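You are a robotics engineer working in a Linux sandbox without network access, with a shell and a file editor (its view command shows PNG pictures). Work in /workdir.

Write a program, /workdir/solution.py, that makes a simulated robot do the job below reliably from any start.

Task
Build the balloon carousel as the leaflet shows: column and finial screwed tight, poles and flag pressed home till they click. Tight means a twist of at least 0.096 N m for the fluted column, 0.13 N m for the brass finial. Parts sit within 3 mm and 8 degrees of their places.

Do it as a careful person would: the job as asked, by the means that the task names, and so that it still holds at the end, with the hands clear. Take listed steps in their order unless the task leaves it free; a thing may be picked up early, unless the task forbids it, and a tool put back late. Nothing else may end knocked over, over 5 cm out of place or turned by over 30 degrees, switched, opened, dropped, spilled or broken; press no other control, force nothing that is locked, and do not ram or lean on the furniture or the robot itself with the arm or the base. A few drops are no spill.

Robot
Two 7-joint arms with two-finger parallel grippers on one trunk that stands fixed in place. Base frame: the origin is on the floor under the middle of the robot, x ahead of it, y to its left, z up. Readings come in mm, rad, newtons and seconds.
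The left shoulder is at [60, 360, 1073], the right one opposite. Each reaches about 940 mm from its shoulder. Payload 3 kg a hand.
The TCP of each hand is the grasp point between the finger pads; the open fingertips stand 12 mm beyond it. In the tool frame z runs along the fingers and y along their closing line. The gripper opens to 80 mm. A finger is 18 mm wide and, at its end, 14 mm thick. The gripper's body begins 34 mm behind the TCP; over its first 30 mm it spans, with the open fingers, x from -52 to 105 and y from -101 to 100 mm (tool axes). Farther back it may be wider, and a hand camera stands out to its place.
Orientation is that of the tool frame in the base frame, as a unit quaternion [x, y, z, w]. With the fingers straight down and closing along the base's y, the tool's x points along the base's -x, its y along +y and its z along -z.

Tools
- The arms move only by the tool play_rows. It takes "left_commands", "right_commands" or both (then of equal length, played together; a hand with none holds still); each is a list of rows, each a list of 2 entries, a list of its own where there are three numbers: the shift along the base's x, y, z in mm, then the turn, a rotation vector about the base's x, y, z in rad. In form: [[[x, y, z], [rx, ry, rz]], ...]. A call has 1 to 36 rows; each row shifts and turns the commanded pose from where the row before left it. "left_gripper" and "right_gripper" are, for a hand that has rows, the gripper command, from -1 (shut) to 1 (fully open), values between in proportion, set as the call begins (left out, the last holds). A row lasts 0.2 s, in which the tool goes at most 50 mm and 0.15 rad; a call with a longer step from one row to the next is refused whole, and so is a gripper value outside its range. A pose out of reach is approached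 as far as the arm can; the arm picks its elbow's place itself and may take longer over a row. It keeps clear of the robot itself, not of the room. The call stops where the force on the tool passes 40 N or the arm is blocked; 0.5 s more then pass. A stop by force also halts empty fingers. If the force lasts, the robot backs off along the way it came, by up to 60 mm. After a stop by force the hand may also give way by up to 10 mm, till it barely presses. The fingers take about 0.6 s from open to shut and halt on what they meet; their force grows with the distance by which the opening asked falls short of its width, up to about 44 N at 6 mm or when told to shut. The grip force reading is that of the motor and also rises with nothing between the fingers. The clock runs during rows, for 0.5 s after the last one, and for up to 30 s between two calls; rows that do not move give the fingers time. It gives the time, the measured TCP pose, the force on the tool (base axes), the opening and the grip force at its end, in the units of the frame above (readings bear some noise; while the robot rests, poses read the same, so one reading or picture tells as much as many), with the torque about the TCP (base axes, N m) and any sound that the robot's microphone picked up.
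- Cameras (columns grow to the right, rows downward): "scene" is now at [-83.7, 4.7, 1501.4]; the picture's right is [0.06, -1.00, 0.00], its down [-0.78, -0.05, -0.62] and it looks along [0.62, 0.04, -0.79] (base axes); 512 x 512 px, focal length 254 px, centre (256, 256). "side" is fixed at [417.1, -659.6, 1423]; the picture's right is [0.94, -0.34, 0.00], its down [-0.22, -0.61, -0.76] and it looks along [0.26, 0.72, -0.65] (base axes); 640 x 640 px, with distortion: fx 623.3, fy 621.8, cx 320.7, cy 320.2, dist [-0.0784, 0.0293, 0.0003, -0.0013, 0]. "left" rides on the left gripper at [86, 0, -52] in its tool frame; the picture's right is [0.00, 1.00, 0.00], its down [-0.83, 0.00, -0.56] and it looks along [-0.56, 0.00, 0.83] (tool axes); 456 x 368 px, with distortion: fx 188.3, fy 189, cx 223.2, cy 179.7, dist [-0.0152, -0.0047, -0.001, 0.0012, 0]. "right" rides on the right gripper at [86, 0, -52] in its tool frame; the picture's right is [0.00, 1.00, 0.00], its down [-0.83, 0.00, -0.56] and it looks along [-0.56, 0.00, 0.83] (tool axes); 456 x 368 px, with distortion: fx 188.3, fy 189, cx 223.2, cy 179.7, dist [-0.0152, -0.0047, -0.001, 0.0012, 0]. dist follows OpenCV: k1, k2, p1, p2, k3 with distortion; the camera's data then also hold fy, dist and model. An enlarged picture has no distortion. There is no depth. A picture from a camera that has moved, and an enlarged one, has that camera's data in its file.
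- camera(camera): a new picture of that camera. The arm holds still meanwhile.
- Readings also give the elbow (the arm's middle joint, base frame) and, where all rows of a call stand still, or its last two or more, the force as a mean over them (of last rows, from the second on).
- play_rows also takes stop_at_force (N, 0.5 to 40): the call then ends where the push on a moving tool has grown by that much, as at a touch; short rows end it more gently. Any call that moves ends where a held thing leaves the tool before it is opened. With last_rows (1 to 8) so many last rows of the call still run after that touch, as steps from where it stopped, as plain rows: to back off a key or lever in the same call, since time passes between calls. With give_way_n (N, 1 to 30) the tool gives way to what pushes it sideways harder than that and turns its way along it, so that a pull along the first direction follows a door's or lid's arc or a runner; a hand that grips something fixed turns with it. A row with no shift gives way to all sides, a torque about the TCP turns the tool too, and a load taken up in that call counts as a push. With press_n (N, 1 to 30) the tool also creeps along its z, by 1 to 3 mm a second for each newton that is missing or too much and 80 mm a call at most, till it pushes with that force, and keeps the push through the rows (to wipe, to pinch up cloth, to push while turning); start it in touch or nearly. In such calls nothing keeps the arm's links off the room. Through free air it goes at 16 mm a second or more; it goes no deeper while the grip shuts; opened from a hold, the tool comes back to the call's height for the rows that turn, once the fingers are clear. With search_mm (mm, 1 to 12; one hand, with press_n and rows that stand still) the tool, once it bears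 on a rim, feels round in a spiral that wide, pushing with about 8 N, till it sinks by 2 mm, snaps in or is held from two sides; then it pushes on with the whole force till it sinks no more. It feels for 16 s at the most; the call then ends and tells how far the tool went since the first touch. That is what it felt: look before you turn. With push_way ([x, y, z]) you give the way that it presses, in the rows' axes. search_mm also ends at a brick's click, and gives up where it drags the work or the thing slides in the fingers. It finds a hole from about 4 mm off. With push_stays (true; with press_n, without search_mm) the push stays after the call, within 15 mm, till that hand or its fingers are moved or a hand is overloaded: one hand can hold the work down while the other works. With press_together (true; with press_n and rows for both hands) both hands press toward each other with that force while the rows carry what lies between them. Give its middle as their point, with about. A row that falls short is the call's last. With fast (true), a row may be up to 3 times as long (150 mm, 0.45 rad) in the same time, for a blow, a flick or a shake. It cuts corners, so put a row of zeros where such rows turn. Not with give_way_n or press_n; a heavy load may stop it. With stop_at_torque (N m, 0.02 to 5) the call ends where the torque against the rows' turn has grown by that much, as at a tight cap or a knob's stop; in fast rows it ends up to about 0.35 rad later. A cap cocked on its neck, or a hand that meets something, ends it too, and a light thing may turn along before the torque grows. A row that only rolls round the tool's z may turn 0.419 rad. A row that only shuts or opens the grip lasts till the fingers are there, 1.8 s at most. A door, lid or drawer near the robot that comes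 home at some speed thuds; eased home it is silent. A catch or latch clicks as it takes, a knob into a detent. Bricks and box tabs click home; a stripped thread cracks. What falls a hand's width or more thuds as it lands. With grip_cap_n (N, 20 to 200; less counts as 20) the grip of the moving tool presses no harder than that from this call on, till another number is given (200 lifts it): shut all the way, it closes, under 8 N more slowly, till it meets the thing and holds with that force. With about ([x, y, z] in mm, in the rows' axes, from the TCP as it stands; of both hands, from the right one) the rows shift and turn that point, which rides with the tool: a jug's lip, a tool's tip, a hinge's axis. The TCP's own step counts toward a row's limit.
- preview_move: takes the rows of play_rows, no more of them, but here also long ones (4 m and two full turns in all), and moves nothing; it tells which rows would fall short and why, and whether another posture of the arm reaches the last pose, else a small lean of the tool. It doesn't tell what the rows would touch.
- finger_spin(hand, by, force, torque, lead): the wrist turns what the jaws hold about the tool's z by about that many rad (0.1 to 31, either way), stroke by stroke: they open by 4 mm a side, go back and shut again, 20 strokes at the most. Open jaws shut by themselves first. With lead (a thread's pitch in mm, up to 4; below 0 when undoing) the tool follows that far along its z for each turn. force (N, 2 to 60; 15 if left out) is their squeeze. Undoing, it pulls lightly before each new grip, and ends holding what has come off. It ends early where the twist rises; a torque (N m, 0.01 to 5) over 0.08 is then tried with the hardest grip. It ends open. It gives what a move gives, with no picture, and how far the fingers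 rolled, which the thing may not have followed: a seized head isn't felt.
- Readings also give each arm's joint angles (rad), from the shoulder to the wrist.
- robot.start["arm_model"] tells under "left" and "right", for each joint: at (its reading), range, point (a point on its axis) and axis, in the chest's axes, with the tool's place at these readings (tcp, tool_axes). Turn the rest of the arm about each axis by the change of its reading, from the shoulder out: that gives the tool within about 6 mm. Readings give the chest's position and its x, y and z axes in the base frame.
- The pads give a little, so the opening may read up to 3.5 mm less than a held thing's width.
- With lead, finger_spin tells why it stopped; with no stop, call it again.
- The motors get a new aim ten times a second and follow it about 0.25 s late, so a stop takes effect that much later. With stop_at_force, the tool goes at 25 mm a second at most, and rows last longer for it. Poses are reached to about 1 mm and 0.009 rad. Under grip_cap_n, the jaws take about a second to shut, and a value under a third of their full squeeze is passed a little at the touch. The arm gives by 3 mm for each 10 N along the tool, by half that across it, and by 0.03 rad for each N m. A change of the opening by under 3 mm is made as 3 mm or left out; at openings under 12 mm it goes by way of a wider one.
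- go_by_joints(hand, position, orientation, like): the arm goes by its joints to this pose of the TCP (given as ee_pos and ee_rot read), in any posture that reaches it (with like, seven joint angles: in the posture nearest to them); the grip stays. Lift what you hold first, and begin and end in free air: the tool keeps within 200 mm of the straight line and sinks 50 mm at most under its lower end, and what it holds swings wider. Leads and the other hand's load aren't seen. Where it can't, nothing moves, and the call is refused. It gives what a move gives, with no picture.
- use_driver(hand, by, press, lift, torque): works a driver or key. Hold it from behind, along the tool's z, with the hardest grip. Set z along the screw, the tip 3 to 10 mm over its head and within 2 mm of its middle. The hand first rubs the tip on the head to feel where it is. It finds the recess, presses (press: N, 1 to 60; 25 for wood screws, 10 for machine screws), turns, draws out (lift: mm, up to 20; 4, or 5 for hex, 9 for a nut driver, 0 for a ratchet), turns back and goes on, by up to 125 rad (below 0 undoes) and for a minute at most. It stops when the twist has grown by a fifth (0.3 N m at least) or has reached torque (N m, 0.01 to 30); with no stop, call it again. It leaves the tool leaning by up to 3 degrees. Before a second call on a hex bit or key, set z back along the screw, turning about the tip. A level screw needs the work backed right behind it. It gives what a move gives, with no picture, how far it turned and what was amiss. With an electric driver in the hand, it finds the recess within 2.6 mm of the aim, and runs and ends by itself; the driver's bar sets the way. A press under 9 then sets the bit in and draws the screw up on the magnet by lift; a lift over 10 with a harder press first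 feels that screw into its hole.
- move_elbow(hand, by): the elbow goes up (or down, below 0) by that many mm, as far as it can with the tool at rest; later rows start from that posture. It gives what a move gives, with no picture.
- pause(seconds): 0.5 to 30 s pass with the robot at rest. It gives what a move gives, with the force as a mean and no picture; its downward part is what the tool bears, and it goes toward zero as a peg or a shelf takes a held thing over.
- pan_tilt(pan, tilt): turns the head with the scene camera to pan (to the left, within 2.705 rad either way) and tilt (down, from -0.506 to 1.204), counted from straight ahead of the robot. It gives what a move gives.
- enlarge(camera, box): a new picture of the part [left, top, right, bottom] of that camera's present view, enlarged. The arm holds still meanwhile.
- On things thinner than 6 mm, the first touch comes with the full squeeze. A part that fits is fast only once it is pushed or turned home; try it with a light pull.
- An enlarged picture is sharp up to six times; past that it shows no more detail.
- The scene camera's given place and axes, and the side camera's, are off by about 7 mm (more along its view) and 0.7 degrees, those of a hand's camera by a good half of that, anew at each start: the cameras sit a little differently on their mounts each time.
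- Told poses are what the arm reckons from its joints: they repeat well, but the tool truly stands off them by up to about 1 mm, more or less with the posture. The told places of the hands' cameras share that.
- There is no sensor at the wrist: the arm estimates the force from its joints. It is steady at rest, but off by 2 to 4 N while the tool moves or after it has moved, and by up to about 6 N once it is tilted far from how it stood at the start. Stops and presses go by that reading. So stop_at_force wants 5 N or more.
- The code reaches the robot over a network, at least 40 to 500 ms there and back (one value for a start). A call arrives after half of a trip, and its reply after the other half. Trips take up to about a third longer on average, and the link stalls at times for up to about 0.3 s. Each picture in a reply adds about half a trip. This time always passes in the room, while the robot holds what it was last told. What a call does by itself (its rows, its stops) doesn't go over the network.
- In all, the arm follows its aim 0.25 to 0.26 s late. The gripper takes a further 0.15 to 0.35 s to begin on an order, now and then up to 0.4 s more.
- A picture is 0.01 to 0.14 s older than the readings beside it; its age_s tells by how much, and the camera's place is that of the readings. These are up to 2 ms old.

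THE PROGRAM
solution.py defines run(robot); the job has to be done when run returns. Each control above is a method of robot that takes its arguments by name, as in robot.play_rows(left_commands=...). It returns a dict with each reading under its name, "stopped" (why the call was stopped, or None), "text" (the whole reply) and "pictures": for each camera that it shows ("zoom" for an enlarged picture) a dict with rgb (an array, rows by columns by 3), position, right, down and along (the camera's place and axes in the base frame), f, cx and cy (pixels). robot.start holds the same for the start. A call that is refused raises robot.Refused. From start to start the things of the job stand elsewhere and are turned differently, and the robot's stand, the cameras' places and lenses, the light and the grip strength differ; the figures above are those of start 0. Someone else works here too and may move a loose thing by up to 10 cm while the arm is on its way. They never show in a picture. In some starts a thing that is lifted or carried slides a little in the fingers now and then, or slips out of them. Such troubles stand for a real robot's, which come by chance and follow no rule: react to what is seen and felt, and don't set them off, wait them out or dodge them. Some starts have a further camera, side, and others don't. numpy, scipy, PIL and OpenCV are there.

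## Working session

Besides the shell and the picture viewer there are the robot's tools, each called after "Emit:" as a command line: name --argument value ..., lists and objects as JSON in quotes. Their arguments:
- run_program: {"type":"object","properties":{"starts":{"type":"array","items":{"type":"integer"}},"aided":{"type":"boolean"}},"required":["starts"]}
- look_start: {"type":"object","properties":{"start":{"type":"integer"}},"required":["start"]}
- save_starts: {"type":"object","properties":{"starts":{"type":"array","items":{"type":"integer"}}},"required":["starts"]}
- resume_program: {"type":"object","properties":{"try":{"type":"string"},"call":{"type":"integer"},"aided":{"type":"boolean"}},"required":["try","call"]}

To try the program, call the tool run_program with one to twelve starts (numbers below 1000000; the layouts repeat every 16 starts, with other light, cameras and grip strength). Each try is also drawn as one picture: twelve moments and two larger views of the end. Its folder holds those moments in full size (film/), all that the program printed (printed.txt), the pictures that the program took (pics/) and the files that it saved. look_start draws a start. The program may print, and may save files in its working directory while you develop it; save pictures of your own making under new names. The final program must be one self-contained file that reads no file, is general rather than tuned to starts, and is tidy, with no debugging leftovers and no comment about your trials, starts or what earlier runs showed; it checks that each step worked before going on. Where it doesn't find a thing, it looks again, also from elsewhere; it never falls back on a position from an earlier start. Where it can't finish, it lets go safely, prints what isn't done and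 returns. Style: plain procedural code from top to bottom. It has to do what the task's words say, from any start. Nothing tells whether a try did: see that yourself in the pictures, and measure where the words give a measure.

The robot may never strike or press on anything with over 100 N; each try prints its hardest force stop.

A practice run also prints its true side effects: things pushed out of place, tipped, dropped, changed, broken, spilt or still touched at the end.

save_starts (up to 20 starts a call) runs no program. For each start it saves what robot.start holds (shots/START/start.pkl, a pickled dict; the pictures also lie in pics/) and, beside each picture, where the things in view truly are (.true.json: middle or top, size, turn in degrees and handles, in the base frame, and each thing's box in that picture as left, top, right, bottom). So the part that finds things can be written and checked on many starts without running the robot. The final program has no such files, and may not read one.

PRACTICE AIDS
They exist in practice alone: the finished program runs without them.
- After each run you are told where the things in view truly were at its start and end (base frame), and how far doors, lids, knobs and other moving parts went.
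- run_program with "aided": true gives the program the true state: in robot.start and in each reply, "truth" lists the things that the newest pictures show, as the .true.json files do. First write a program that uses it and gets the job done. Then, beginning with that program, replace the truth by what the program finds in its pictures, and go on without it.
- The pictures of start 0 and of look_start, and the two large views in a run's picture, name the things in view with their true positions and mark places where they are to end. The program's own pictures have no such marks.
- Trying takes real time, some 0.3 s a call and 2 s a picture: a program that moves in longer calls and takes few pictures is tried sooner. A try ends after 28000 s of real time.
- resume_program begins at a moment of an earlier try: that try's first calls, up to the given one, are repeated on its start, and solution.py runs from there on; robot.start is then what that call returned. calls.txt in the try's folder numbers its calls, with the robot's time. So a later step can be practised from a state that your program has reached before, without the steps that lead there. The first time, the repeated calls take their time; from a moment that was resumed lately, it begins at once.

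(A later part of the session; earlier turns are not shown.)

Emit:
run_program --starts '[42,43]' --aided true

```text
start 42: the program ran to its end; ended at 241 s after 162 calls; force stops 0; side effects: none; picture: runs/017_start42/film.png
truly, at the start (base frame, mm): carousel base middle [697.0, -72.0, 747.0], turned 73.0 degrees; little balloon middle [553.0, -365.0, 745.0], turned -106.0 degrees; little balloon middle [658.0, 49.0, 745.0], turned 71.0 degrees; little balloon middle [760.0, -343.0, 745.0], turned 105.0 degrees; little balloon middle [677.0, -354.0, 745.0], turned -113.0 degrees; striped canopy middle [576.0, 174.0, 739.0], turned -42.0 degrees; fluted column middle [771.0, 199.0, 803.0], turned -66.0 degrees; brass pole middle [594.0, -214.0, 788.0], turned -87.0 degrees; brass pole middle [654.0, -211.0, 788.0], turned -87.0 degrees; brass pole middle [714.0, -208.0, 788.0], turned -87.0 degrees; brass pole middle [774.0, -204.0, 788.0], turned -87.0 degrees; brass finial middle [716.0, 205.0, 734.0], turned -23.0 degrees; little flag middle [696.0, 122.0, 725.0], turned 155.0 degrees; peg board middle [748.0, 249.0, 732.0], turned -66.0 degrees; carousel parts board middle [685.0, -241.0, 738.0], turned -87.0 degrees; carousel leaflet middle [963.0, 67.0, 853.0], turned -86.0 degrees
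truly, at the end (base frame, mm): carousel base middle [697.0, -72.0, 747.0], turned 73.0 degrees; little balloon middle [553.0, -365.0, 745.0], turned -106.0 degrees; little balloon middle [658.0, 49.0, 745.0], turned 71.0 degrees; little balloon middle [760.0, -343.0, 745.0], turned 105.0 degrees; little balloon middle [677.0, -354.0, 745.0], turned -113.0 degrees; striped canopy middle [576.0, 174.0, 739.0], turned -42.0 degrees; fluted column middle [771.0, 199.0, 803.0], turned -66.0 degrees; brass pole middle [594.0, -214.0, 788.0], turned -87.0 degrees; brass pole middle [654.0, -211.0, 788.0], turned -87.0 degrees; brass pole middle [714.0, -208.0, 788.0], turned -87.0 degrees; brass pole middle [774.0, -204.0, 788.0], turned -87.0 degrees; brass finial middle [716.0, 205.0, 734.0], turned -23.0 degrees; little flag middle [696.0, 122.0, 725.0], turned 155.0 degrees; peg board middle [748.0, 249.0, 732.0], turned -66.0 degrees; carousel leaflet middle [963.0, 67.0, 853.0], turned -86.0 degrees; carousel parts board middle [685.0, -241.0, 738.0], turned -87.0 degrees
27

start 43: the program ran to its end; ended at 248 s after 159 calls; force stops 0; side effects: none; picture: runs/017_start43/film.png
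truly, at the start (base frame, mm): carousel base middle [624.0, 30.0, 747.0], turned -94.0 degrees; little balloon middle [860.0, 56.0, 745.0], turned -12.0 degrees; little balloon middle [680.0, -108.0, 745.0], turned -54.0 degrees; little balloon middle [771.0, -46.0, 745.0], turned -39.0 degrees; little balloon middle [755.0, -127.0, 745.0], turned 163.0 degrees; striped canopy middle [602.0, 178.0, 739.0], turned 179.0 degrees; fluted column middle [774.0, 213.0, 803.0], turned -64.0 degrees; brass pole middle [614.0, -236.0, 788.0], turned -80.0 degrees; brass pole middle [673.0, -225.0, 788.0], turned -80.0 degrees; brass pole middle [732.0, -215.0, 788.0], turned -80.0 degrees; brass pole middle [791.0, -204.0, 788.0], turned -80.0 degrees; brass finial middle [753.0, 405.0, 734.0], turned -35.0 degrees; little flag middle [733.0, 181.0, 726.0], turned -10.0 degrees; peg board middle [750.0, 262.0, 732.0], turned -64.0 degrees; carousel parts board middle [708.0, -252.0, 738.0], turned -80.0 degrees; straw hat brim middle [650.0, -480.0, 729.0], turned -78.0 degrees
truly, at the end (base frame, mm): carousel base middle [624.0, 30.0, 747.0], turned -94.0 degrees; little balloon middle [860.0, 56.0, 745.0], turned -12.0 degrees; little balloon middle [680.0, -108.0, 745.0], turned -54.0 degrees; little balloon middle [771.0, -46.0, 745.0], turned -39.0 degrees; little balloon middle [755.0, -127.0, 745.0], turned 163.0 degrees; striped canopy middle [602.0, 178.0, 739.0], turned 179.0 degrees; fluted column middle [774.0, 213.0, 803.0], turned -64.0 degrees; brass pole middle [614.0, -236.0, 788.0], turned -80.0 degrees; brass pole middle [673.0, -225.0, 788.0], turned -80.0 degrees; brass pole middle [732.0, -215.0, 788.0], turned -80.0 degrees; brass pole middle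 [791.0, -204.0, 788.0], turned -80.0 degrees; brass finial middle [753.0, 405.0, 734.0], turned -35.0 degrees; little flag middle [733.0, 181.0, 726.0], turned -10.0 degrees; peg board middle [750.0, 262.0, 732.0], turned -64.0 degrees; carousel leaflet middle [994.0, 31.0, 853.0], turned -89.0 degrees; carousel parts board middle [708.0, -252.0, 738.0], turned -80.0 degrees
23
```

```bash
cd /workdir && ls && ls src dev && wc -l src/* && cat src/a_head.py src/b_parts.py
```

```text
dev
pics
runs
shots
solution.py
src
start0
dev:
build.py
cal1.py
data.py
fake.py
kin0.py
lib0.py
mont.py
t_bundle.py
t_cal.py
t_crop.py
t_find.py
t_map.py
t_shape.py
t_survey.py
vt.py
x_cal.py
x_close.py

src:
a_head.py
b_parts.py
c_vision.py
d_find.py
e_arms.py
f_look.py
   98 src/a_head.py
  104 src/b_parts.py
  289 src/c_vision.py
  233 src/d_find.py
  271 src/e_arms.py
   78 src/f_look.py
 1073 total
"""Build the balloon carousel with two arms.

Lengths are in mm and angles in rad. A pose is a pair (place, axes), the axes
being the columns of a rotation matrix. A part's own frame has its origin at
its foot and its z along its axis.
"""
import cv2
import numpy as np
from scipy import ndimage
from scipy.optimize import least_squares
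from scipy.spatial import cKDTree
from scipy.spatial.distance import cdist
from scipy.spatial.transform import Rotation
from scipy.stats import siegelslopes

HANDS = ("left", "right")
UP = np.array([0.0, 0.0, 1.0])
LEVEL = np.eye(3)
FINGERS_DOWN = np.diag([-1.0, 1.0, -1.0])
CAMERA_AT = np.array([86.3, 0.0, -52.0])
CAMERA_AXES = np.array([[0.0, -0.8269, -0.5623], [1.0, 0.0, 0.0], [0.0, -0.5623, 0.8269]])

state = {}  # the latest readings, and all that is known about the cameras and the room
arms = {}  # the joints of each arm
things = {}  # the poses of the parts by name
seats = {}  # the poses of the parts that are on the carousel, in the base's frame


class Setback(Exception):
    """A step did not go as it should have."""


# ---------------------------------------------------------------- geometry

def turn(vector):
    """Rotation matrices of rotation vectors."""
    vector = np.asarray(vector, float)
    return Rotation.from_rotvec(vector.reshape(-1, 3)).as_matrix().reshape(vector.shape[:-1] + (3, 3))


def turn_vector(axes):
    """Rotation vectors of rotation matrices."""
    return Rotation.from_matrix(axes.reshape(-1, 3, 3)).as_rotvec().reshape(axes.shape[:-2] + (3,))


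def about(axis, angle):
    """Rotation matrices about x, y or z (0, 1, 2)."""
    return turn(np.multiply.outer(angle, LEVEL[axis]))


def unit(vector):
    return vector / np.maximum(np.linalg.norm(vector, axis=-1, keepdims=True), 1e-9)


def place_points(pose, points):
    """Points given in a pose's frame, in the outer frame; the pose may be many poses."""
    return points @ np.swapaxes(pose[1], -1, -2) + pose[0][..., None, :]


def compose(outer, inner):
    return outer[0] + (outer[1] @ inner[0][..., None])[..., 0], outer[1] @ inner[1]


def invert(pose):
    back = np.swapaxes(pose[1], -1, -2)
    return -(back @ pose[0][..., None])[..., 0], back


def raised(pose, height):
    return pose[0] + height * UP, pose[1]


def heading(axes):
    """The direction of a frame's x, seen from above."""
    return np.arctan2(axes[..., 1, 0], axes[..., 0, 0])


def tilt(axes):
    """The angle between a frame's z and the vertical."""
    return np.arccos(np.clip(axes[..., 2, 2], -1, 1))


def wrap(angle, period=2 * np.pi):
    return (angle + period / 2) % period - period / 2


def ring(radius, height, count, centre=(0, 0)):
    angle = (np.arange(count) + 0.5) * 2 * np.pi / count
    return np.stack([centre[0] + radius * np.cos(angle), centre[1] + radius * np.sin(angle),
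                     np.full(count, float(height))], 1)


def on_axis(low, high, count):
    return np.outer(np.linspace(low, high, count), UP)


def grid(*ranges):
    return np.stack(np.meshgrid(*ranges, indexing="ij"), -1).reshape(-1, len(ranges)).astype(float)


# ---------------------------------------------------------------- the parts

BASE_TOP = 42.0
SOCKETS = np.array([[46.0, 0, 0], [0, 46.0, 0], [-46.0, 0, 0], [0, -46.0, 0]])
PENNANT = np.array([[1.2, 0, 23.0], [20.0, 0, 29.0], [1.2, 0, 35.0]])
BULB = np.concatenate([ring(9, 27, 6), ring(11, 35, 8), ring(7, 42, 6), ring(5, 34, 5)])

# profile: the outline as (radius, height, whether that corner shows as a line)
# circles: lines on flat faces as (x, y, height, radius, the way the face looks)
# marks:   (colour, points that show it, the share of them that should)
# key:     the middle and the radius of the patch that shows the first mark's colour
SHAPES = {
    "base": dict(
        profile=[(0, 0, 0), (55, 0, 0), (55, 3.5, 0), (67.8, 3.5, 0), (67.8, 8, 0), (62, 8, 0), (62, 30, 0),
                 (66.4, 30, 0), (66.5, 42, 1), (4, 42, 0), (4, 52.8, 0), (2.8, 54, 0), (0, 54, 0)],
        circles=[(x, y, 42.4, r, 1) for x, y, _ in SOCKETS for r in (7.5, 3.2)],
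        marks=[("mahogany", np.concatenate([ring(26, 42, 12), ring(59, 42, 16)]), 0.6),
               ("brass", np.concatenate([ring(5.4, 42.4, 4, at) for at in SOCKETS]), 0.5)],
        key=((0, 0, 42), 55)),
    "column": dict(
        profile=[(0, 0, 0), (11.5, 0, 0), (11.5, 3, 0), (12, 3, 1), (12, 5.5, 1), (11.5, 5.5, 0), (11.5, 96.5, 0),
                 (12, 96.5, 1), (12, 99, 1), (11.5, 99, 0), (11.5, 102, 0), (3, 102, 1), (3, 138, 0), (2, 139, 0),
                 (0, 139, 0)],
        circles=[],
        marks=[("brass", on_axis(108, 136, 8), 0.7), ("cream", on_axis(12, 75, 10), 0.7)],
        key=((0, 0, 120), 4)),
    "pole": dict(
        profile=[(0, 0, 0), (2, 0, 0), (3, 1.5, 0), (3, 11, 0), (6, 11, 0), (6.5, 12, 0), (6.5, 30, 0), (5.5, 31, 0),
                 (3, 31, 0), (3, 119, 0), (1.5, 122, 0), (0, 122, 0)],
        circles=[],
        marks=[("brass", np.concatenate([ring(4, 16, 4), ring(4, 26, 4)]), 0.7), ("brass", on_axis(36, 75, 8), 0.7),
               ("brass", on_axis(80, 119, 8), 0.7)],
        key=((0, 0, 21), 6)),
    "balloon": dict(
        profile=[(0, 0, 0), (6.2, 0, 0), (7.5, 9, 1), (5.5, 9, 0), (5.5, 13, 1), (12.5, 26, 0), (15.5, 34, 0),
                 (15, 40, 0), (11, 47, 0), (5, 50, 0), (0, 50, 0)],
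        circles=[(0, 0, 50, 3.6, 1), (0, 0, 0, 4.2, -1)],
        marks=[("own", BULB, 0.3), ("cream", BULB, 0.2)],
        key=((0, 0, 35), 12)),
    "canopy": dict(
        profile=[(0, 0, 0), (60, 0, 0), (60, 14, 0), (59, 15, 0), (40, 15, 0), (12, 26, 0), (12, 38, 1), (0, 38, 0)],
        circles=[(x, y, 16, r, 1) for x, y, _ in SOCKETS for r in (6.9, 4)] + [(0, 0, 38, 4, 1)],
        marks=[("red", ring(56, 15, 24), 0.7), ("cream", ring(30, 19, 23), 0.25),
               ("brass", np.concatenate([ring(5.5, 16, 4, at) for at in SOCKETS]), 0.4)],
        key=((0, 0, 15), 55)),
    "finial": dict(
        profile=[(0, 0, 0), (10, 0, 0), (12.4, 3, 0), (12.4, 13, 0), (10.5, 18, 0), (5, 21, 0), (2, 21, 0), (2, 28, 0),
                 (1.2, 29, 0), (0, 29, 0)],
        circles=[(0, 0, 0, 3.6, -1)],
        marks=[("brass", np.concatenate([ring(9, 5, 6), ring(9, 13, 6), on_axis(8, 26, 4)]), 0.75)],
        key=((0, 0, 10), 10)),
    "flag": dict(
        profile=[(0, 0, 0), (7, 0, 1), (7, 10, 0), (2.5, 14, 0), (1.2, 14, 0), (1.2, 36, 0), (0, 36, 0)],
        circles=[(0, 0, 0, 3.2, -1)],
        marks=[("teal", np.array([[4, 0, 26.5], [4, 0, 31.5], [8, 0, 29.0], [12, 0, 29.0]]), 0.6),
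               ("cream", np.concatenate([ring(4, 3, 3), ring(4, 8, 3)]), 0.6), ("brass", on_axis(17, 22, 3), 0.2)],
        key=((7.5, 0, 29), 4)),
}
COLOURS = ("red", "blue", "yellow", "green")
POLES = tuple(f"pole {number}" for number in (1, 2, 3, 4))
BALLOONS = tuple(f"balloon {colour}" for colour in COLOURS)


def kind_of(name):
    return name.split()[0]


def length_of(kind):
    return SHAPES[kind]["profile"][-1][1]


def radius_of(kind):
    return max(corner[0] for corner in SHAPES[kind]["profile"])


def make_balls(kind):
    """A part as balls (x, y, z, radius) in its own frame."""
    if kind in ("base", "canopy"):
        levels = {"base": [(64, 4), (61, 20), (61, 38), (52, 38), (42, 38), (30, 38), (16, 38), (0.1, 50)],
                  "canopy": [(56, 4), (56, 11), (47, 12), (37, 12), (27, 16), (17, 20), (8, 27), (8, 34)]}[kind]
        centres = np.concatenate([ring(r, z, max(1, int(2 * np.pi * r / 7))) for r, z in levels])
        return np.column_stack([centres, np.full(len(centres), 4.0)])
    chain = {"column": [(z, 12) for z in range(12, 91, 6)] + [(z, 3) for z in range(103, 137, 3)],
             "pole": [(z, 3) for z in range(3, 120, 4)] + [(z, 6.5) for z in (17, 21, 25)],
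             "balloon": [(7, 7), (15, 7), (24, 10.5), (34.5, 15.5)],
             "finial": [(10, 11), (27, 2)],
             "flag": [(7, 7)] + [(z, 1.5) for z in range(16, 36, 3)]}[kind]
    balls = [(0, 0, z, r) for z, r in chain]
    if kind in ("column", "finial"):
        for height in {"column": (3, 99), "finial": (5, 11)}[kind]:
            balls += [(*centre, 3) for centre in ring(9.2, height, 10)]
    if kind == "flag":
        balls += [(x, 0, z, 1.5) for x, z in ((5, 26), (5, 32), (9, 27), (9, 31), (13, 29), (18, 29))]
    return np.array(balls, float)


BALLS = {kind: make_balls(kind) for kind in SHAPES}


def balls_at(kind, pose):
    centres = place_points(pose, BALLS[kind][:, :3])
    return np.concatenate([centres, np.broadcast_to(BALLS[kind][:, 3:], centres.shape[:-1] + (1,))], -1)
```

```bash
cd /workdir && cat src/c_vision.py src/d_find.py
```

```text
# ---------------------------------------------------------------- pictures

def make_view(hand, picture, opening):
    """A picture with its camera's pose and the pose of the tool that carries the camera."""
    axes = turn(turn_vector(np.stack([picture["right"], picture["down"], picture["along"]], 1)))
    told = (np.array(picture["position"], float), axes)
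    return dict(hand=hand, rgb=picture["rgb"], f=picture["f"], told=told, opening=opening,
                centre=np.array([picture["cx"], picture["cy"]]) - 0.5,
                tool=compose(told, invert((CAMERA_AT, CAMERA_AXES))))


def camera_pose(view, offset=None):
    """Where the camera truly is: its told pose, corrected by how it sits on its mount."""
    offset = state["offset"][view["hand"]] if offset is None else offset
    return compose(view["told"], (offset[:3], turn(offset[3:])))


def project(view, points, offset=None):
    """Pixels and depths of points."""
    eye, axes = camera_pose(view, offset)
    seen = (points - eye) @ axes
    depth = np.maximum(seen[..., 2], 1.0)
    return seen[..., :2] / depth[..., None] * view["f"] + view["centre"], depth


def in_frame(view, pixels, border=3):
    height, width = view["rgb"].shape[:2]
    return ((pixels > border) & (pixels < [width - 1 - border, height - 1 - border])).all(-1)


def lookup(image, pixels):
    """Values at the nearest pixels."""
    column = np.clip(np.rint(pixels[..., 0]), 0, image.shape[1] - 1).astype(int)
    row = np.clip(np.rint(pixels[..., 1]), 0, image.shape[0] - 1).astype(int)
    return image[row, column]


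def balance_white(views):
    """The table is grey and fills most of these pictures: its colour gives the camera's cast."""
    pixels = np.concatenate([view["rgb"][::4, ::4].reshape(-1, 3) for view in views]) + 1.0
    chroma = np.log(pixels[:, [0, 2]] / pixels[:, [1]])
    counts, reds, blues = np.histogram2d(*chroma.T, bins=100, range=[(-0.5, 0.5)] * 2)
    counts = ndimage.gaussian_filter(counts, 1.2)
    peaks = np.argwhere((counts == ndimage.maximum_filter(counts, 5)) & (counts > 0.35 * counts.max()))
    red, blue = peaks[np.argmax(peaks[:, 1] - peaks[:, 0])]  # walls and paper are warmer than the table
    grey = np.linalg.norm(chroma - [reds[red] + 0.005, blues[blue] + 0.005], axis=1) < 0.04
    return np.median(pixels[grey], 0)


def balanced(view, blur):
    return cv2.GaussianBlur((view["rgb"] / state["white"][view["hand"]]).astype(np.float32), (0, 0), blur)


def colour_mask(view, colour):
    """The pixels of a view that have a named colour."""
    if "colours" not in view:
        hue, strength, light = cv2.split(cv2.cvtColor(balanced(view, 0.7), cv2.COLOR_RGB2HSV))
        hue = (hue + 60) % 360 - 60

        def having(low, high, least, most=1.1):
            return (hue > low) & (hue < high) & (strength > least) & (strength < most)

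        view["colours"] = dict(
            table=(strength < 0.05) & (light > 0.3), cream=having(15, 75, 0.055, 0.3) & (light > 0.35),
            red=having(-16, 5, 0.3), mahogany=having(5, 18, 0.2), wood=having(27, 36, 0.4, 0.68),
            brass=having(24, 52, 0.58) | having(37, 52, 0.48), yellow=having(38, 52, 0.47),
            green=having(108, 150, 0.22), teal=having(160, 198, 0.2), blue=having(207, 236, 0.25))
    return view["colours"][colour]


def gradients(view):
    """Slopes of the picture's three colours along its rows and columns, in units of its grain."""
    if "slopes" not in view:
        image = np.log(balanced(view, 1.0) + 0.2)
        slopes = [cv2.Sobel(image, cv2.CV_32F, *order, ksize=3) / 8 for order in ((1, 0), (0, 1))]
        grain = np.percentile(np.sqrt((slopes[0] ** 2 + slopes[1] ** 2).sum(2)), 30)
        view["slopes"] = [slope / (0.012 + 2 * grain) for slope in slopes]
    return view["slopes"]


def edge_strength(right, down, normal):
    """How much of an edge with this normal the slopes show."""
    across = right * normal[..., :1] + down * normal[..., 1:]
    along = right * normal[..., 1:] - down * normal[..., :1]
    return np.maximum(np.sqrt((across ** 2).sum(-1)) - 1.2 * np.sqrt((along ** 2).sum(-1)), 0)


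def edge_maps(view):
    """For each pixel and twelve directions, how surely an edge runs there."""
    if "edges" not in view:
        right, down = gradients(view)
        xx, xy, yy = (right * right).sum(2), (right * down).sum(2), (down * down).sum(2)
        maps = []
        for angle in np.arange(12) * np.pi / 12:
            c, s = float(np.cos(angle)), float(np.sin(angle))
            across = np.abs(c * c * xx + 2 * c * s * xy + s * s * yy)
            strength = np.maximum(np.sqrt(across) - 1.5 * np.sqrt(np.abs(xx + yy - across)), 0)
            maps.append((255 * strength / (strength + 1)).astype(np.uint8))
        view["edges"] = np.stack(maps, 2)
    return view["edges"]


# ---------------------------------------------------------------- what a part looks like

def outline(kind, eye, spacing):
    """Points and directions of the lines that a part shows to an eye, all in the part's frame."""
    shape = SHAPES[kind]
    radius, height, drawn = np.array(shape["profile"], float).T
    step_r, step_z = np.diff(radius), np.diff(height)
    distance, bearing = np.hypot(eye[0], eye[1]), np.arctan2(eye[1], eye[0])
    points, ways = [], []

    def add_line(start, end):
        count = int(round(np.linalg.norm(end - start) / spacing))
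        share = (np.arange(count)[:, None] + 0.5) / max(count, 1)
        points.append(start + share * (end - start))
        ways.append(np.tile(unit(end - start), (count, 1)))

    def add_circle(x, y, z, r, keep):
        rim = ring(r, z, max(12, int(2 * np.pi * r / min(spacing, 0.6 * r))))
        rim = rim[keep(rim[:, :2] @ eye[:2] / r)]
        points.append(rim + [x, y, 0])
        ways.append(np.cross(UP, rim) / r)

    def faces_eye(i, toward):
        return step_z[i] * (toward - radius[i]) - step_r[i] * (eye[2] - height[i]) > 0

    for i in range(1, len(radius) - 1):
        convex = step_r[i - 1] * step_z[i] - step_z[i - 1] * step_r[i] > 0

        def shows(toward):
            lower, upper = faces_eye(i - 1, toward), faces_eye(i, toward)
            return ((lower != upper) & convex) | (lower & upper & bool(drawn[i]))

        add_circle(0, 0, height[i], radius[i], shows)
        if step_z[i] > 0:
            cosine = (radius[i] + step_r[i] / step_z[i] * (eye[2] - height[i])) / max(distance, 1e-6)
            for side in (-1, 1) if abs(cosine) < 1 else ():
                angle = bearing + side * np.arccos(cosine)
                out = np.array([np.cos(angle), np.sin(angle), 0])
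                add_line(radius[i] * out + height[i] * UP, radius[i + 1] * out + height[i + 1] * UP)
    for x, y, z, r, way in shape["circles"]:
        if way * (eye[2] - z) > 0.25 * np.linalg.norm(eye):
            add_circle(x, y, z, r, lambda toward: np.ones(len(toward), bool))
    if kind == "flag":
        add_line(PENNANT[0], PENNANT[1])
        add_line(PENNANT[1], PENNANT[2])
    points, ways = np.concatenate(points), np.concatenate(ways)
    free = ~behind_solid(kind, eye, points, -0.3)
    return points[free], ways[free]


def behind_solid(kind, eye, points, margin):
    """Which points a part hides from an eye, all in the part's frame."""
    radius, height, _ = np.array(SHAPES[kind]["profile"][1:-1], float).T
    rays = eye - points
    flat = np.maximum((rays[:, :2] ** 2).sum(1), 1e-6)
    nearest = -(points[:, :2] * rays[:, :2]).sum(1) / flat
    half = (radius.max() + 1) / np.sqrt(flat)
    ends = np.sort((np.array([0, height[-1]]) - points[:, 2:]) / (rays[:, 2:] + 1e-9), 1)
    first = np.clip(np.maximum(nearest - half, ends[:, 0]), 0.6 / np.linalg.norm(rays, axis=1), 1)
    last = np.clip(np.minimum(nearest + half, ends[:, 1]), first, 1)
    shares = np.concatenate([np.linspace(first, last, 20, axis=1), np.clip(nearest, first, last)[:, None]], 1)
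    path = points[:, None] + shares[..., None] * rays[:, None]
    limit = np.interp(path[..., 2], height + 1e-6 * np.arange(len(height)), radius, left=-9, right=-9)
    return (np.hypot(path[..., 0], path[..., 1]) < limit + margin).any(1)


def hand_boxes(opening):
    """The hand as boxes in the tool frame, each as its lowest and its highest corner."""
    gap = opening / 2
    boxes = [((-9, gap, -10), (9, gap + 14, 12)), ((-10.5, gap + 3, -34), (10.5, gap + 27, -10))]
    boxes += [((a[0], -b[1], a[2]), (b[0], -a[1], b[2])) for a, b in boxes]
    boxes += [((-20, -102, -60), (20, 102, -34)), ((-31, -102, -100), (31, 102, -52)),
              ((-53, -30, -84), (-20, 30, -45)), ((20, -9, -92), (90, 9, -58)), ((76, -14, -82), (114, 14, -44))]
    return np.array(boxes, float)


def behind_fingers(tool, opening, eye, points):
    """Which points the hand hides from its own camera."""
    start, rays = (eye - tool[0]) @ tool[1], (points - eye) @ tool[1]
    boxes = hand_boxes(opening)[:5] + [[-1, -0.8, -1], [1, 0.8, 1]]
    shares = (boxes - start) / (rays[..., None, None, :] + 1e-9)
    enter, leave = shares.min(-2).max(-1), shares.max(-2).min(-1)
    return ((enter < leave) & (enter < 1) & (leave > 0)).any(-1)


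def visible(view, points, skip=()):
    """Which points neither the hand, a board nor another known part hides."""
    eye = camera_pose(view)[0]
    free = ~behind_fingers(view["tool"], view["opening"], eye, points) & (points[:, 2] > ground(points) - 2)
    rays = unit(points - eye)
    for name, (place, axes) in things.items():
        kind = kind_of(name)
        middle = place + axes[:, 2] * length_of(kind) / 2 - eye
        bound = np.hypot(length_of(kind) / 2, radius_of(kind))
        near = free & (middle @ middle - (rays @ middle) ** 2 < bound ** 2)
        if name not in skip and near.any():
            margin = -0.3 if kind in ("base", "canopy") else 0.5
            free[near] = ~behind_solid(kind, (eye - place) @ axes, (points[near] - place) @ axes, margin)
    return free


def seen_edges(view, kind, pose, skip):
    """The edges that a part at a pose would show in a view: points, pixels, normals and pixels per mm."""
    eye = (camera_pose(view)[0] - pose[0]) @ pose[1]
    spacing = {"base": 2.5, "canopy": 2.5, "column": 1.6, "pole": 1.5, "balloon": 1.1}.get(kind, 0.7)
    points, ways = outline(kind, eye, spacing)
    points, ways = place_points(pose, points), ways @ pose[1].T
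    pixels, depth = project(view, points)
    along = unit(project(view, points + 0.1 * ways)[0] - pixels)
    keep = in_frame(view, pixels)
    keep[keep] = visible(view, points[keep], skip)
    return points[keep], pixels[keep], along[keep][:, ::-1] * [1, -1], view["f"] / depth[keep]


def match_edges(view, kind, pose, skip, reach):
    """Each expected edge point with the nearest edge in the picture, looked for within a reach."""
    points, pixels, normals, scale = seen_edges(view, kind, pose, skip)
    if len(points) < 8:
        return None
    span = max(2.0, reach * float(scale.mean()))
    steps = np.arange(-int(span) - 2, int(span) + 3)
    spots = (pixels[:, None] + steps[:, None] * normals[:, None]).astype(np.float32)
    right, down = [cv2.remap(slope, spots, None, cv2.INTER_LINEAR) for slope in gradients(view)]
    strength = edge_strength(right, down, normals[:, None])
    before, at, after = strength[:, :-2], strength[:, 1:-1], strength[:, 2:]
    sure = at ** 2 / (at ** 2 + 1) * ((at >= before) & (at > after))
    best = (np.arange(len(points)), (sure * np.sqrt(at) ** 0.5 * np.exp(-(steps[1:-1] / span) ** 2)).argmax(1))
    bend = np.minimum(before[best] - 2 * at[best] + after[best], -1e-6)
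    miss = steps[1:-1][best[1]] + np.clip((before[best] - after[best]) / (2 * bend), -0.5, 0.5)
    return dict(view=view, points=points, normals=normals, scale=scale, sure=sure[best], miss=miss / scale,
                aim=(pixels * normals).sum(1) + miss, grain=np.hypot(0.5 / scale, 0.15))


def slide(views, kind, pose, skip, ways, reach):
    """Shift a pose along two directions to where its edges best meet the pictures'; also tell how well they do."""
    step = reach / 14
    shifts = grid(*[np.arange(-14, 15) * step] * 2) @ ways
    total, count = np.zeros(len(shifts)), 20
    for view in views:
        points, _, normals, scale = seen_edges(view, kind, pose, skip)
        if len(points) >= 8:
            size = 2 * int(0.5 * step * scale.mean()) + 1
            maps = cv2.dilate(edge_maps(view), np.ones((size, size), np.uint8))
            layer = np.rint(np.arctan2(normals[:, 1], normals[:, 0]) * 12 / np.pi).astype(int) % 12
            pixels = np.clip(np.rint(project(view, points + shifts[:, None])[0]), 0, np.array(maps.shape[1::-1]) - 1)
            total += maps[pixels[..., 1].astype(int), pixels[..., 0].astype(int), layer].sum(1) / 255
            count += len(points)
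    total = total / count - 0.02 * np.linalg.norm(shifts, axis=1) / reach
    return (pose[0] + shifts[total.argmax()], pose[1]), total.max()


def fit(views, kind, pose, skip, spread, frame=LEVEL, reaches=(2.5, 1.5, 1.0, 0.6, 0.4)):
    """Fit a part's edges to the pictures' edges.

    The spread tells how far the pose may shift along and turn about the axes of a frame. Returns the pose and the
    share of its edges that the pictures bear out.
    """
    middle = np.array(SHAPES[kind]["key"][0]) * UP
    place, axes = pose[0] + pose[1] @ middle, pose[1]
    stiffness = np.diag(1 / np.asarray(spread, float) ** 2)
    moved, support = np.zeros(6), 0.0
    for reach in reaches:
        found = [match_edges(view, kind, (place - axes @ middle, axes), skip, reach) for view in views]
        found = [match for match in found if match]
        if not found:
            return pose, 0.0
        slopes = []
        for match in found:
            eye, camera = camera_pose(match["view"])
            seen = (match["points"] - eye) @ camera
            normal = match["normals"]
            pull = np.column_stack([normal, -(normal * seen[:, :2]).sum(1) / seen[:, 2]]) @ camera.T
            slopes.append(np.concatenate([pull @ frame, np.cross(match["points"] - place, pull) @ frame], 1))
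        slopes = np.concatenate(slopes)
        miss, sure, grain = [np.concatenate([match[key] for match in found]) for key in ("miss", "sure", "grain")]
        change = np.zeros(6)
        for width in (0.8 * reach, 0.5 * reach, 0.3 * reach, 0.3 * reach):
            left = miss - slopes @ change
            weight = sure / (1 + left ** 2 / (width ** 2 + grain ** 2)) ** 2 / grain ** 2 * 25 * len(found) / len(miss)
            change = np.linalg.solve((slopes.T * weight) @ slopes + stiffness,
                                     (slopes.T * weight) @ miss - stiffness @ moved)
        support = float(np.mean(sure * np.exp(-((miss - slopes @ change) / (2.5 * grain)) ** 2)))
        moved += change
        place, axes = place + frame @ change[:3], turn(frame @ change[3:]) @ axes
    return (place - axes @ middle, axes), support


# ---------------------------------------------------------------- the room

CELL = 4.0
MAP_X, MAP_Y = np.arange(400, 1080, CELL), np.arange(-640, 720, CELL)


def on_map(layer, points):
    return lookup(layer, (points[..., 1::-1] - [MAP_Y[0], MAP_X[0]]) / CELL)


def ground(points):
    """The height of the table, or of a board on it, under points."""
    return state["table"] + on_map(state["boards"], points)


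def share_seen(views, colour, points, blur=0.0):
    """Of the views that show each point, the share in which it has a colour; and how many do show it."""
    hits, seen = np.zeros(points.shape[:-1]), np.zeros(points.shape[:-1])
    for view in views:
        pixels, depth = project(view, points)
        inside = in_frame(view, pixels)
        if inside.any():
            if "open" not in view:
                view["open"] = open_pixels(view)
            inside &= lookup(view["open"], pixels)
            size = max(0.3, blur * view["f"] / float(np.median(depth[inside]))) if inside.any() else 1
            mask = cv2.GaussianBlur(colour_mask(view, colour).astype(np.float32), (0, 0), size)
            hits += lookup(mask, pixels) * inside
            seen += inside
    return hits / (seen + 0.3), seen


def open_pixels(view):
    """The pixels of a view that the hand itself leaves free."""
    mask = np.ones(view["rgb"].shape[:2], np.uint8)
    for low, high in hand_boxes(view["opening"])[:4] + [[-2], [2]]:
        corners = project(view, place_points(view["tool"], grid(*zip(low, high))))[0]
        cv2.fillConvexPoly(mask, cv2.convexHull(np.rint(corners).astype(np.int32)), 0)
    return mask > 0


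def map_room(views):
    """Find the table's front edge, the wall at its left end, the leaflets, the boards and other low things."""
    cells = grid(MAP_X, MAP_Y, [state["table"]]).reshape(len(MAP_X), len(MAP_Y), 3)
    bare = share_seen(views, "table", cells)[0]
    labels = ndimage.label(ndimage.binary_opening(bare > 0.55, np.ones((5, 5))))[0]
    top = labels == 1 + np.bincount(labels.ravel())[1:].argmax()
    front = MAP_X[int(np.median(top.argmax(0)[top.any(0)]))]
    end = MAP_Y[-1 - int(np.median(top[:, ::-1].argmax(1)[top.any(1)]))]
    within = (cells[..., 0] > front) & (cells[..., 1] < end)

    back, sheet = np.full(len(MAP_Y), MAP_X[-1]), [np.zeros((0, 3))]
    hidden = ndimage.binary_opening(within & (bare < 0.2) & (cells[..., 0] > front + 320), np.ones((8, 8)))
    labels, count = ndimage.label(hidden)
    for label in range(1, count + 1):
        blob = labels == label
        deep = blob.sum(0) > 15
        if deep.sum() > 25:
            slope, level = siegelslopes(MAP_X[blob.argmax(0)[deep]], MAP_Y[deep])
            line = level + slope * MAP_Y - CELL
            under = ndimage.binary_dilation(deep & (MAP_X[blob.argmax(0)] < line + 40), iterations=2)
            back[under] = line[under]
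            feet = np.column_stack([line + 9, MAP_Y, np.full(len(line), state["table"])])[under][::3]
            sheet.append((feet[:, None] + np.outer(np.arange(0, 320, 13), [0.5, 0, 0.87])).reshape(-1, 3))
    sheet = np.concatenate(sheet)

    within &= cells[..., 0] < back
    wood = share_seen(views, "wood", cells + 16 * UP)[0]
    boards = ndimage.binary_closing((wood > 0.35) & within, np.ones((5, 5)))
    boards = ndimage.binary_fill_holes(ndimage.binary_opening(boards, np.ones((5, 5))))
    low = within & (bare < 0.1) & ~ndimage.binary_dilation(boards, iterations=6)
    for name, pose in things.items():
        low &= cKDTree(balls_at(kind_of(name), pose)[:, :2]).query(cells[..., :2])[0] > 35
    low = ndimage.binary_dilation(ndimage.binary_opening(low, np.ones((3, 3))), iterations=2)
    state.update(front=front, wall=end + 15, back=back, boards=14.0 * boards,
                 heights=np.maximum(19.0 * boards, 55.0 * low), sheet=np.column_stack([sheet, np.full(len(sheet), 9.0)]))


# ---------------------------------------------------------------- finding parts

def colour_score(views, name, pose, blur=1.0):
    """How well the pictures show a part's colours at a pose, or at many; 1 is enough."""
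    marks = SHAPES[kind_of(name)]["marks"]
    score = 1.0
    for colour, points, enough in marks:
        share = share_seen(views, colour.replace("own", name.split()[-1]), place_points(pose, points), blur)[0]
        score = score * (share.mean(-1) / enough) ** (1 / len(marks))
    return score


def inside_others(points, skip):
    """Which points lie within a known part."""
    inside = np.zeros(points.shape[:-1], bool)
    for name, (place, axes) in things.items():
        if name not in skip:
            radius, height, _ = np.array(SHAPES[kind_of(name)]["profile"][1:-1], float).T
            local = (points - place) @ axes
            margin = 0 if kind_of(name) in ("base", "canopy") else 3
            inside |= np.hypot(local[..., 0], local[..., 1]) < margin + np.interp(
                local[..., 2], height + 1e-6 * np.arange(len(height)), radius, left=-9, right=-9)
    return inside


def attitudes(kind, count, dice):
    """Ways in which a part may stand, lie or lean, drawn at random."""
    if kind == "base":
        lean = np.zeros(count)
    elif kind == "canopy":
        lean = dice.uniform(0, 0.6, count) * (dice.random(count) < 0.3)
    else:
        way = dice.random(count)
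        lean = np.where(way < 0.1, 0, np.where(way < 0.7, dice.normal(1.57, 0.08, count), dice.uniform(0, 2, count)))
    spin = dice.uniform(0, 2 * np.pi, count)
    if kind == "flag":
        spin = np.where(lean > 1.3, dice.choice([-1.3, 1.3], count) + dice.normal(0, 0.2, count), spin)
    return about(2, dice.uniform(0, 2 * np.pi, count)) @ about(1, lean) @ about(2, spin)


def guesses(views, name, spots):
    """Likely poses of a part by its colours, the best first; its key patch is sought among the given spots."""
    kind = kind_of(name)
    key, size = np.array(SHAPES[kind]["key"][0], float), SHAPES[kind]["key"][1]
    colour, _, enough = SHAPES[kind]["marks"][0]
    spots = spots[share_seen(views, colour.replace("own", name.split()[-1]), spots, 0.5 * size)[0] > 0.55 * enough]
    spots = spots[~inside_others(spots, [name])]
    if not len(spots):
        return []
    dice = np.random.default_rng(len(spots))
    count = 30000 if kind in ("pole", "column") else 6000
    keys, axes = spots[dice.integers(len(spots), size=count)], attitudes(kind, count, dice)
    long = length_of(kind) > 100
    for jitter in (4, 3, 2, 1.5, 1, 0):
        pose = (keys - axes @ key, axes)
        score = colour_score(views, name, pose, 0.8 + 0.4 * jitter)
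        core = place_points(pose, on_axis(0.3 * length_of(kind), 0.9 * length_of(kind), 4))
        score *= 1 - inside_others(core, [name]).mean(-1)
        best = []
        while len(best) < 12 and score.max() > 0:
            best.append(score.argmax())
            same = np.linalg.norm(keys - keys[best[-1]], axis=1) < max(14, size)
            if long:
                same = (np.linalg.norm(np.cross(keys - keys[best[-1]], axes[best[-1], :, 2]), axis=1) < 14) \
                    & (axes[:, :, 2] @ axes[best[-1], :, 2] > 0.9)
            score[same] = -np.abs(score[same])
        if not jitter or not best:
            return [(pose[0][i], axes[i]) for i in best if -score[i] > 0.55]
        best = np.repeat(best, 250)
        shake = dice.normal(size=(len(best), 7)) * dice.random((len(best), 1)) * jitter
        shake[::250] = 0
        keys = keys[best] + shake[:, :3] + axes[best, :, 2] * shake[:, 6:] * (3 if long else 0)
        swing = {"base": [0, 0, 0.08], "canopy": [0.015, 0.015, 0.08], "flag": [0.08] * 3}.get(kind, [0.015] * 3)
        axes = turn(shake[:, 3:6] * swing) @ axes[best]


def views_of(views, place):
    return [view for view in views if in_frame(view, project(view, place)[0], 12)]


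def settle_pose(views, name, guess):
    """The best fitting pose near a guess, with the share of its edges that the pictures bear out."""
    kind, skip = kind_of(name), [name]
    key = np.array(SHAPES[kind]["key"][0], float)
    middle = guess[0] + guess[1] @ key
    views = views_of(views, middle)
    free = [4, 4, 4, 0.15, 0.15, 0.15]
    tries = [guess[1]]
    if kind in ("balloon", "finial"):
        lying = about(2, np.arange(12) * np.pi / 6) @ about(1, 1.35 if kind == "balloon" else 1.57)
        tries = [LEVEL, *lying, *about(2, np.arange(6) * np.pi / 3) @ about(1, 0.7)]
    elif tilt(guess[1]) < 0.25:
        tries = [about(2, heading(guess[1]))] + ([] if kind == "base" else tries)
    options = []
    for axes in tries:
        pose, score = slide(views, kind, (middle - axes @ key, axes), skip, LEVEL[:2], 5)
        if not options and tilt(axes) < 0.01:
            pose = slide(views, kind, pose, skip, LEVEL[::2], 10)[0]
            pose, support = fit(views, kind, pose, skip, [4, 4, 4, 0.003, 0.003, 0.15])
            if support > 0.5 or kind == "base":
                return pose, support
            score = 1
        options.append((score, pose))
    options.sort(key=lambda option: -option[0])
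    return max((fit(views, kind, pose, skip, free, reaches=(3, 2.5, 2, 1.5, 1, 0.6)) for _, pose in options[:4]),
               key=lambda result: result[1])


def search(views, name, spots):
    """The poses at which the pictures show a part, the surest first, each with how sure it is."""
    found = []
    for guess in guesses(views, name, spots)[:5]:
        pose, support = settle_pose(views, name, guess)
        found.append((pose, support * min(1.0, float(colour_score(views, name, pose)))))
        if found[-1][1] > 0.45:
            break
    return sorted(found, key=lambda option: -option[1])


def table_spots(step, top=60):
    """Places over the table where a part's key patch may be."""
    spots = grid(np.arange(state["front"], 1000, step), np.arange(-560, state["wall"] + 10, step),
                 state["table"] + np.arange(5, top, 1.5 * step))
    back = np.interp(spots[:, 1], MAP_Y, state["back"]) + 0.55 * (spots[:, 2] - state["table"])
    return spots[spots[:, 0] < back]


def calibrate(views, hand):
    """Find how a hand's camera sits on its mount from its views of the base; returns the base as that arm has it."""
    base = things["base"]
    for reach in (14, 4):
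        matches = []
        for view in views_of([view for view in views if view["hand"] == hand], base[0] + BASE_TOP * UP):
            pose = slide([view], "base", base, ["base"], LEVEL[:2], reach)[0]
            pose, support = fit([view], "base", pose, ["base"], [5, 5, 5, 0.02, 0.02, 0.05], reaches=(3, 2, 1, 0.6))
            if support > 0.3:
                match = match_edges(view, "base", pose, ["base"], 0.6)
                weight = match["sure"] * np.exp(-(match["miss"] / (2.5 * match["grain"])) ** 2) / match["grain"]
                matches.append(dict(match, points=(match["points"] - pose[0]) @ pose[1],
                                    weight=weight * np.sqrt(8 / max(len(weight), 200)) / match["scale"]))

        def misses(values):
            parts = [values[4:] / [2.5, 2.5, 6, 0.007, 0.007, 0.007], (values[:4] - start[:4]) / [20, 20, 20, 0.2]]
            for match in matches:
                points = place_points((values[:3], about(2, values[3])), match["points"])
                pixels = project(match["view"], points, values[4:])[0]
                parts.append(((pixels * match["normals"]).sum(1) - match["aim"]) * match["weight"])
            return np.concatenate(parts)

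        start = np.r_[base[0], heading(base[1]), state["offset"][hand]]
        best = least_squares(misses, start, x_scale=[1, 1, 1, 0.01, 1, 1, 1, 0.004, 0.004, 0.004]).x
        base, state["offset"][hand] = (best[:3], about(2, best[3])), best[4:]
    return base
```

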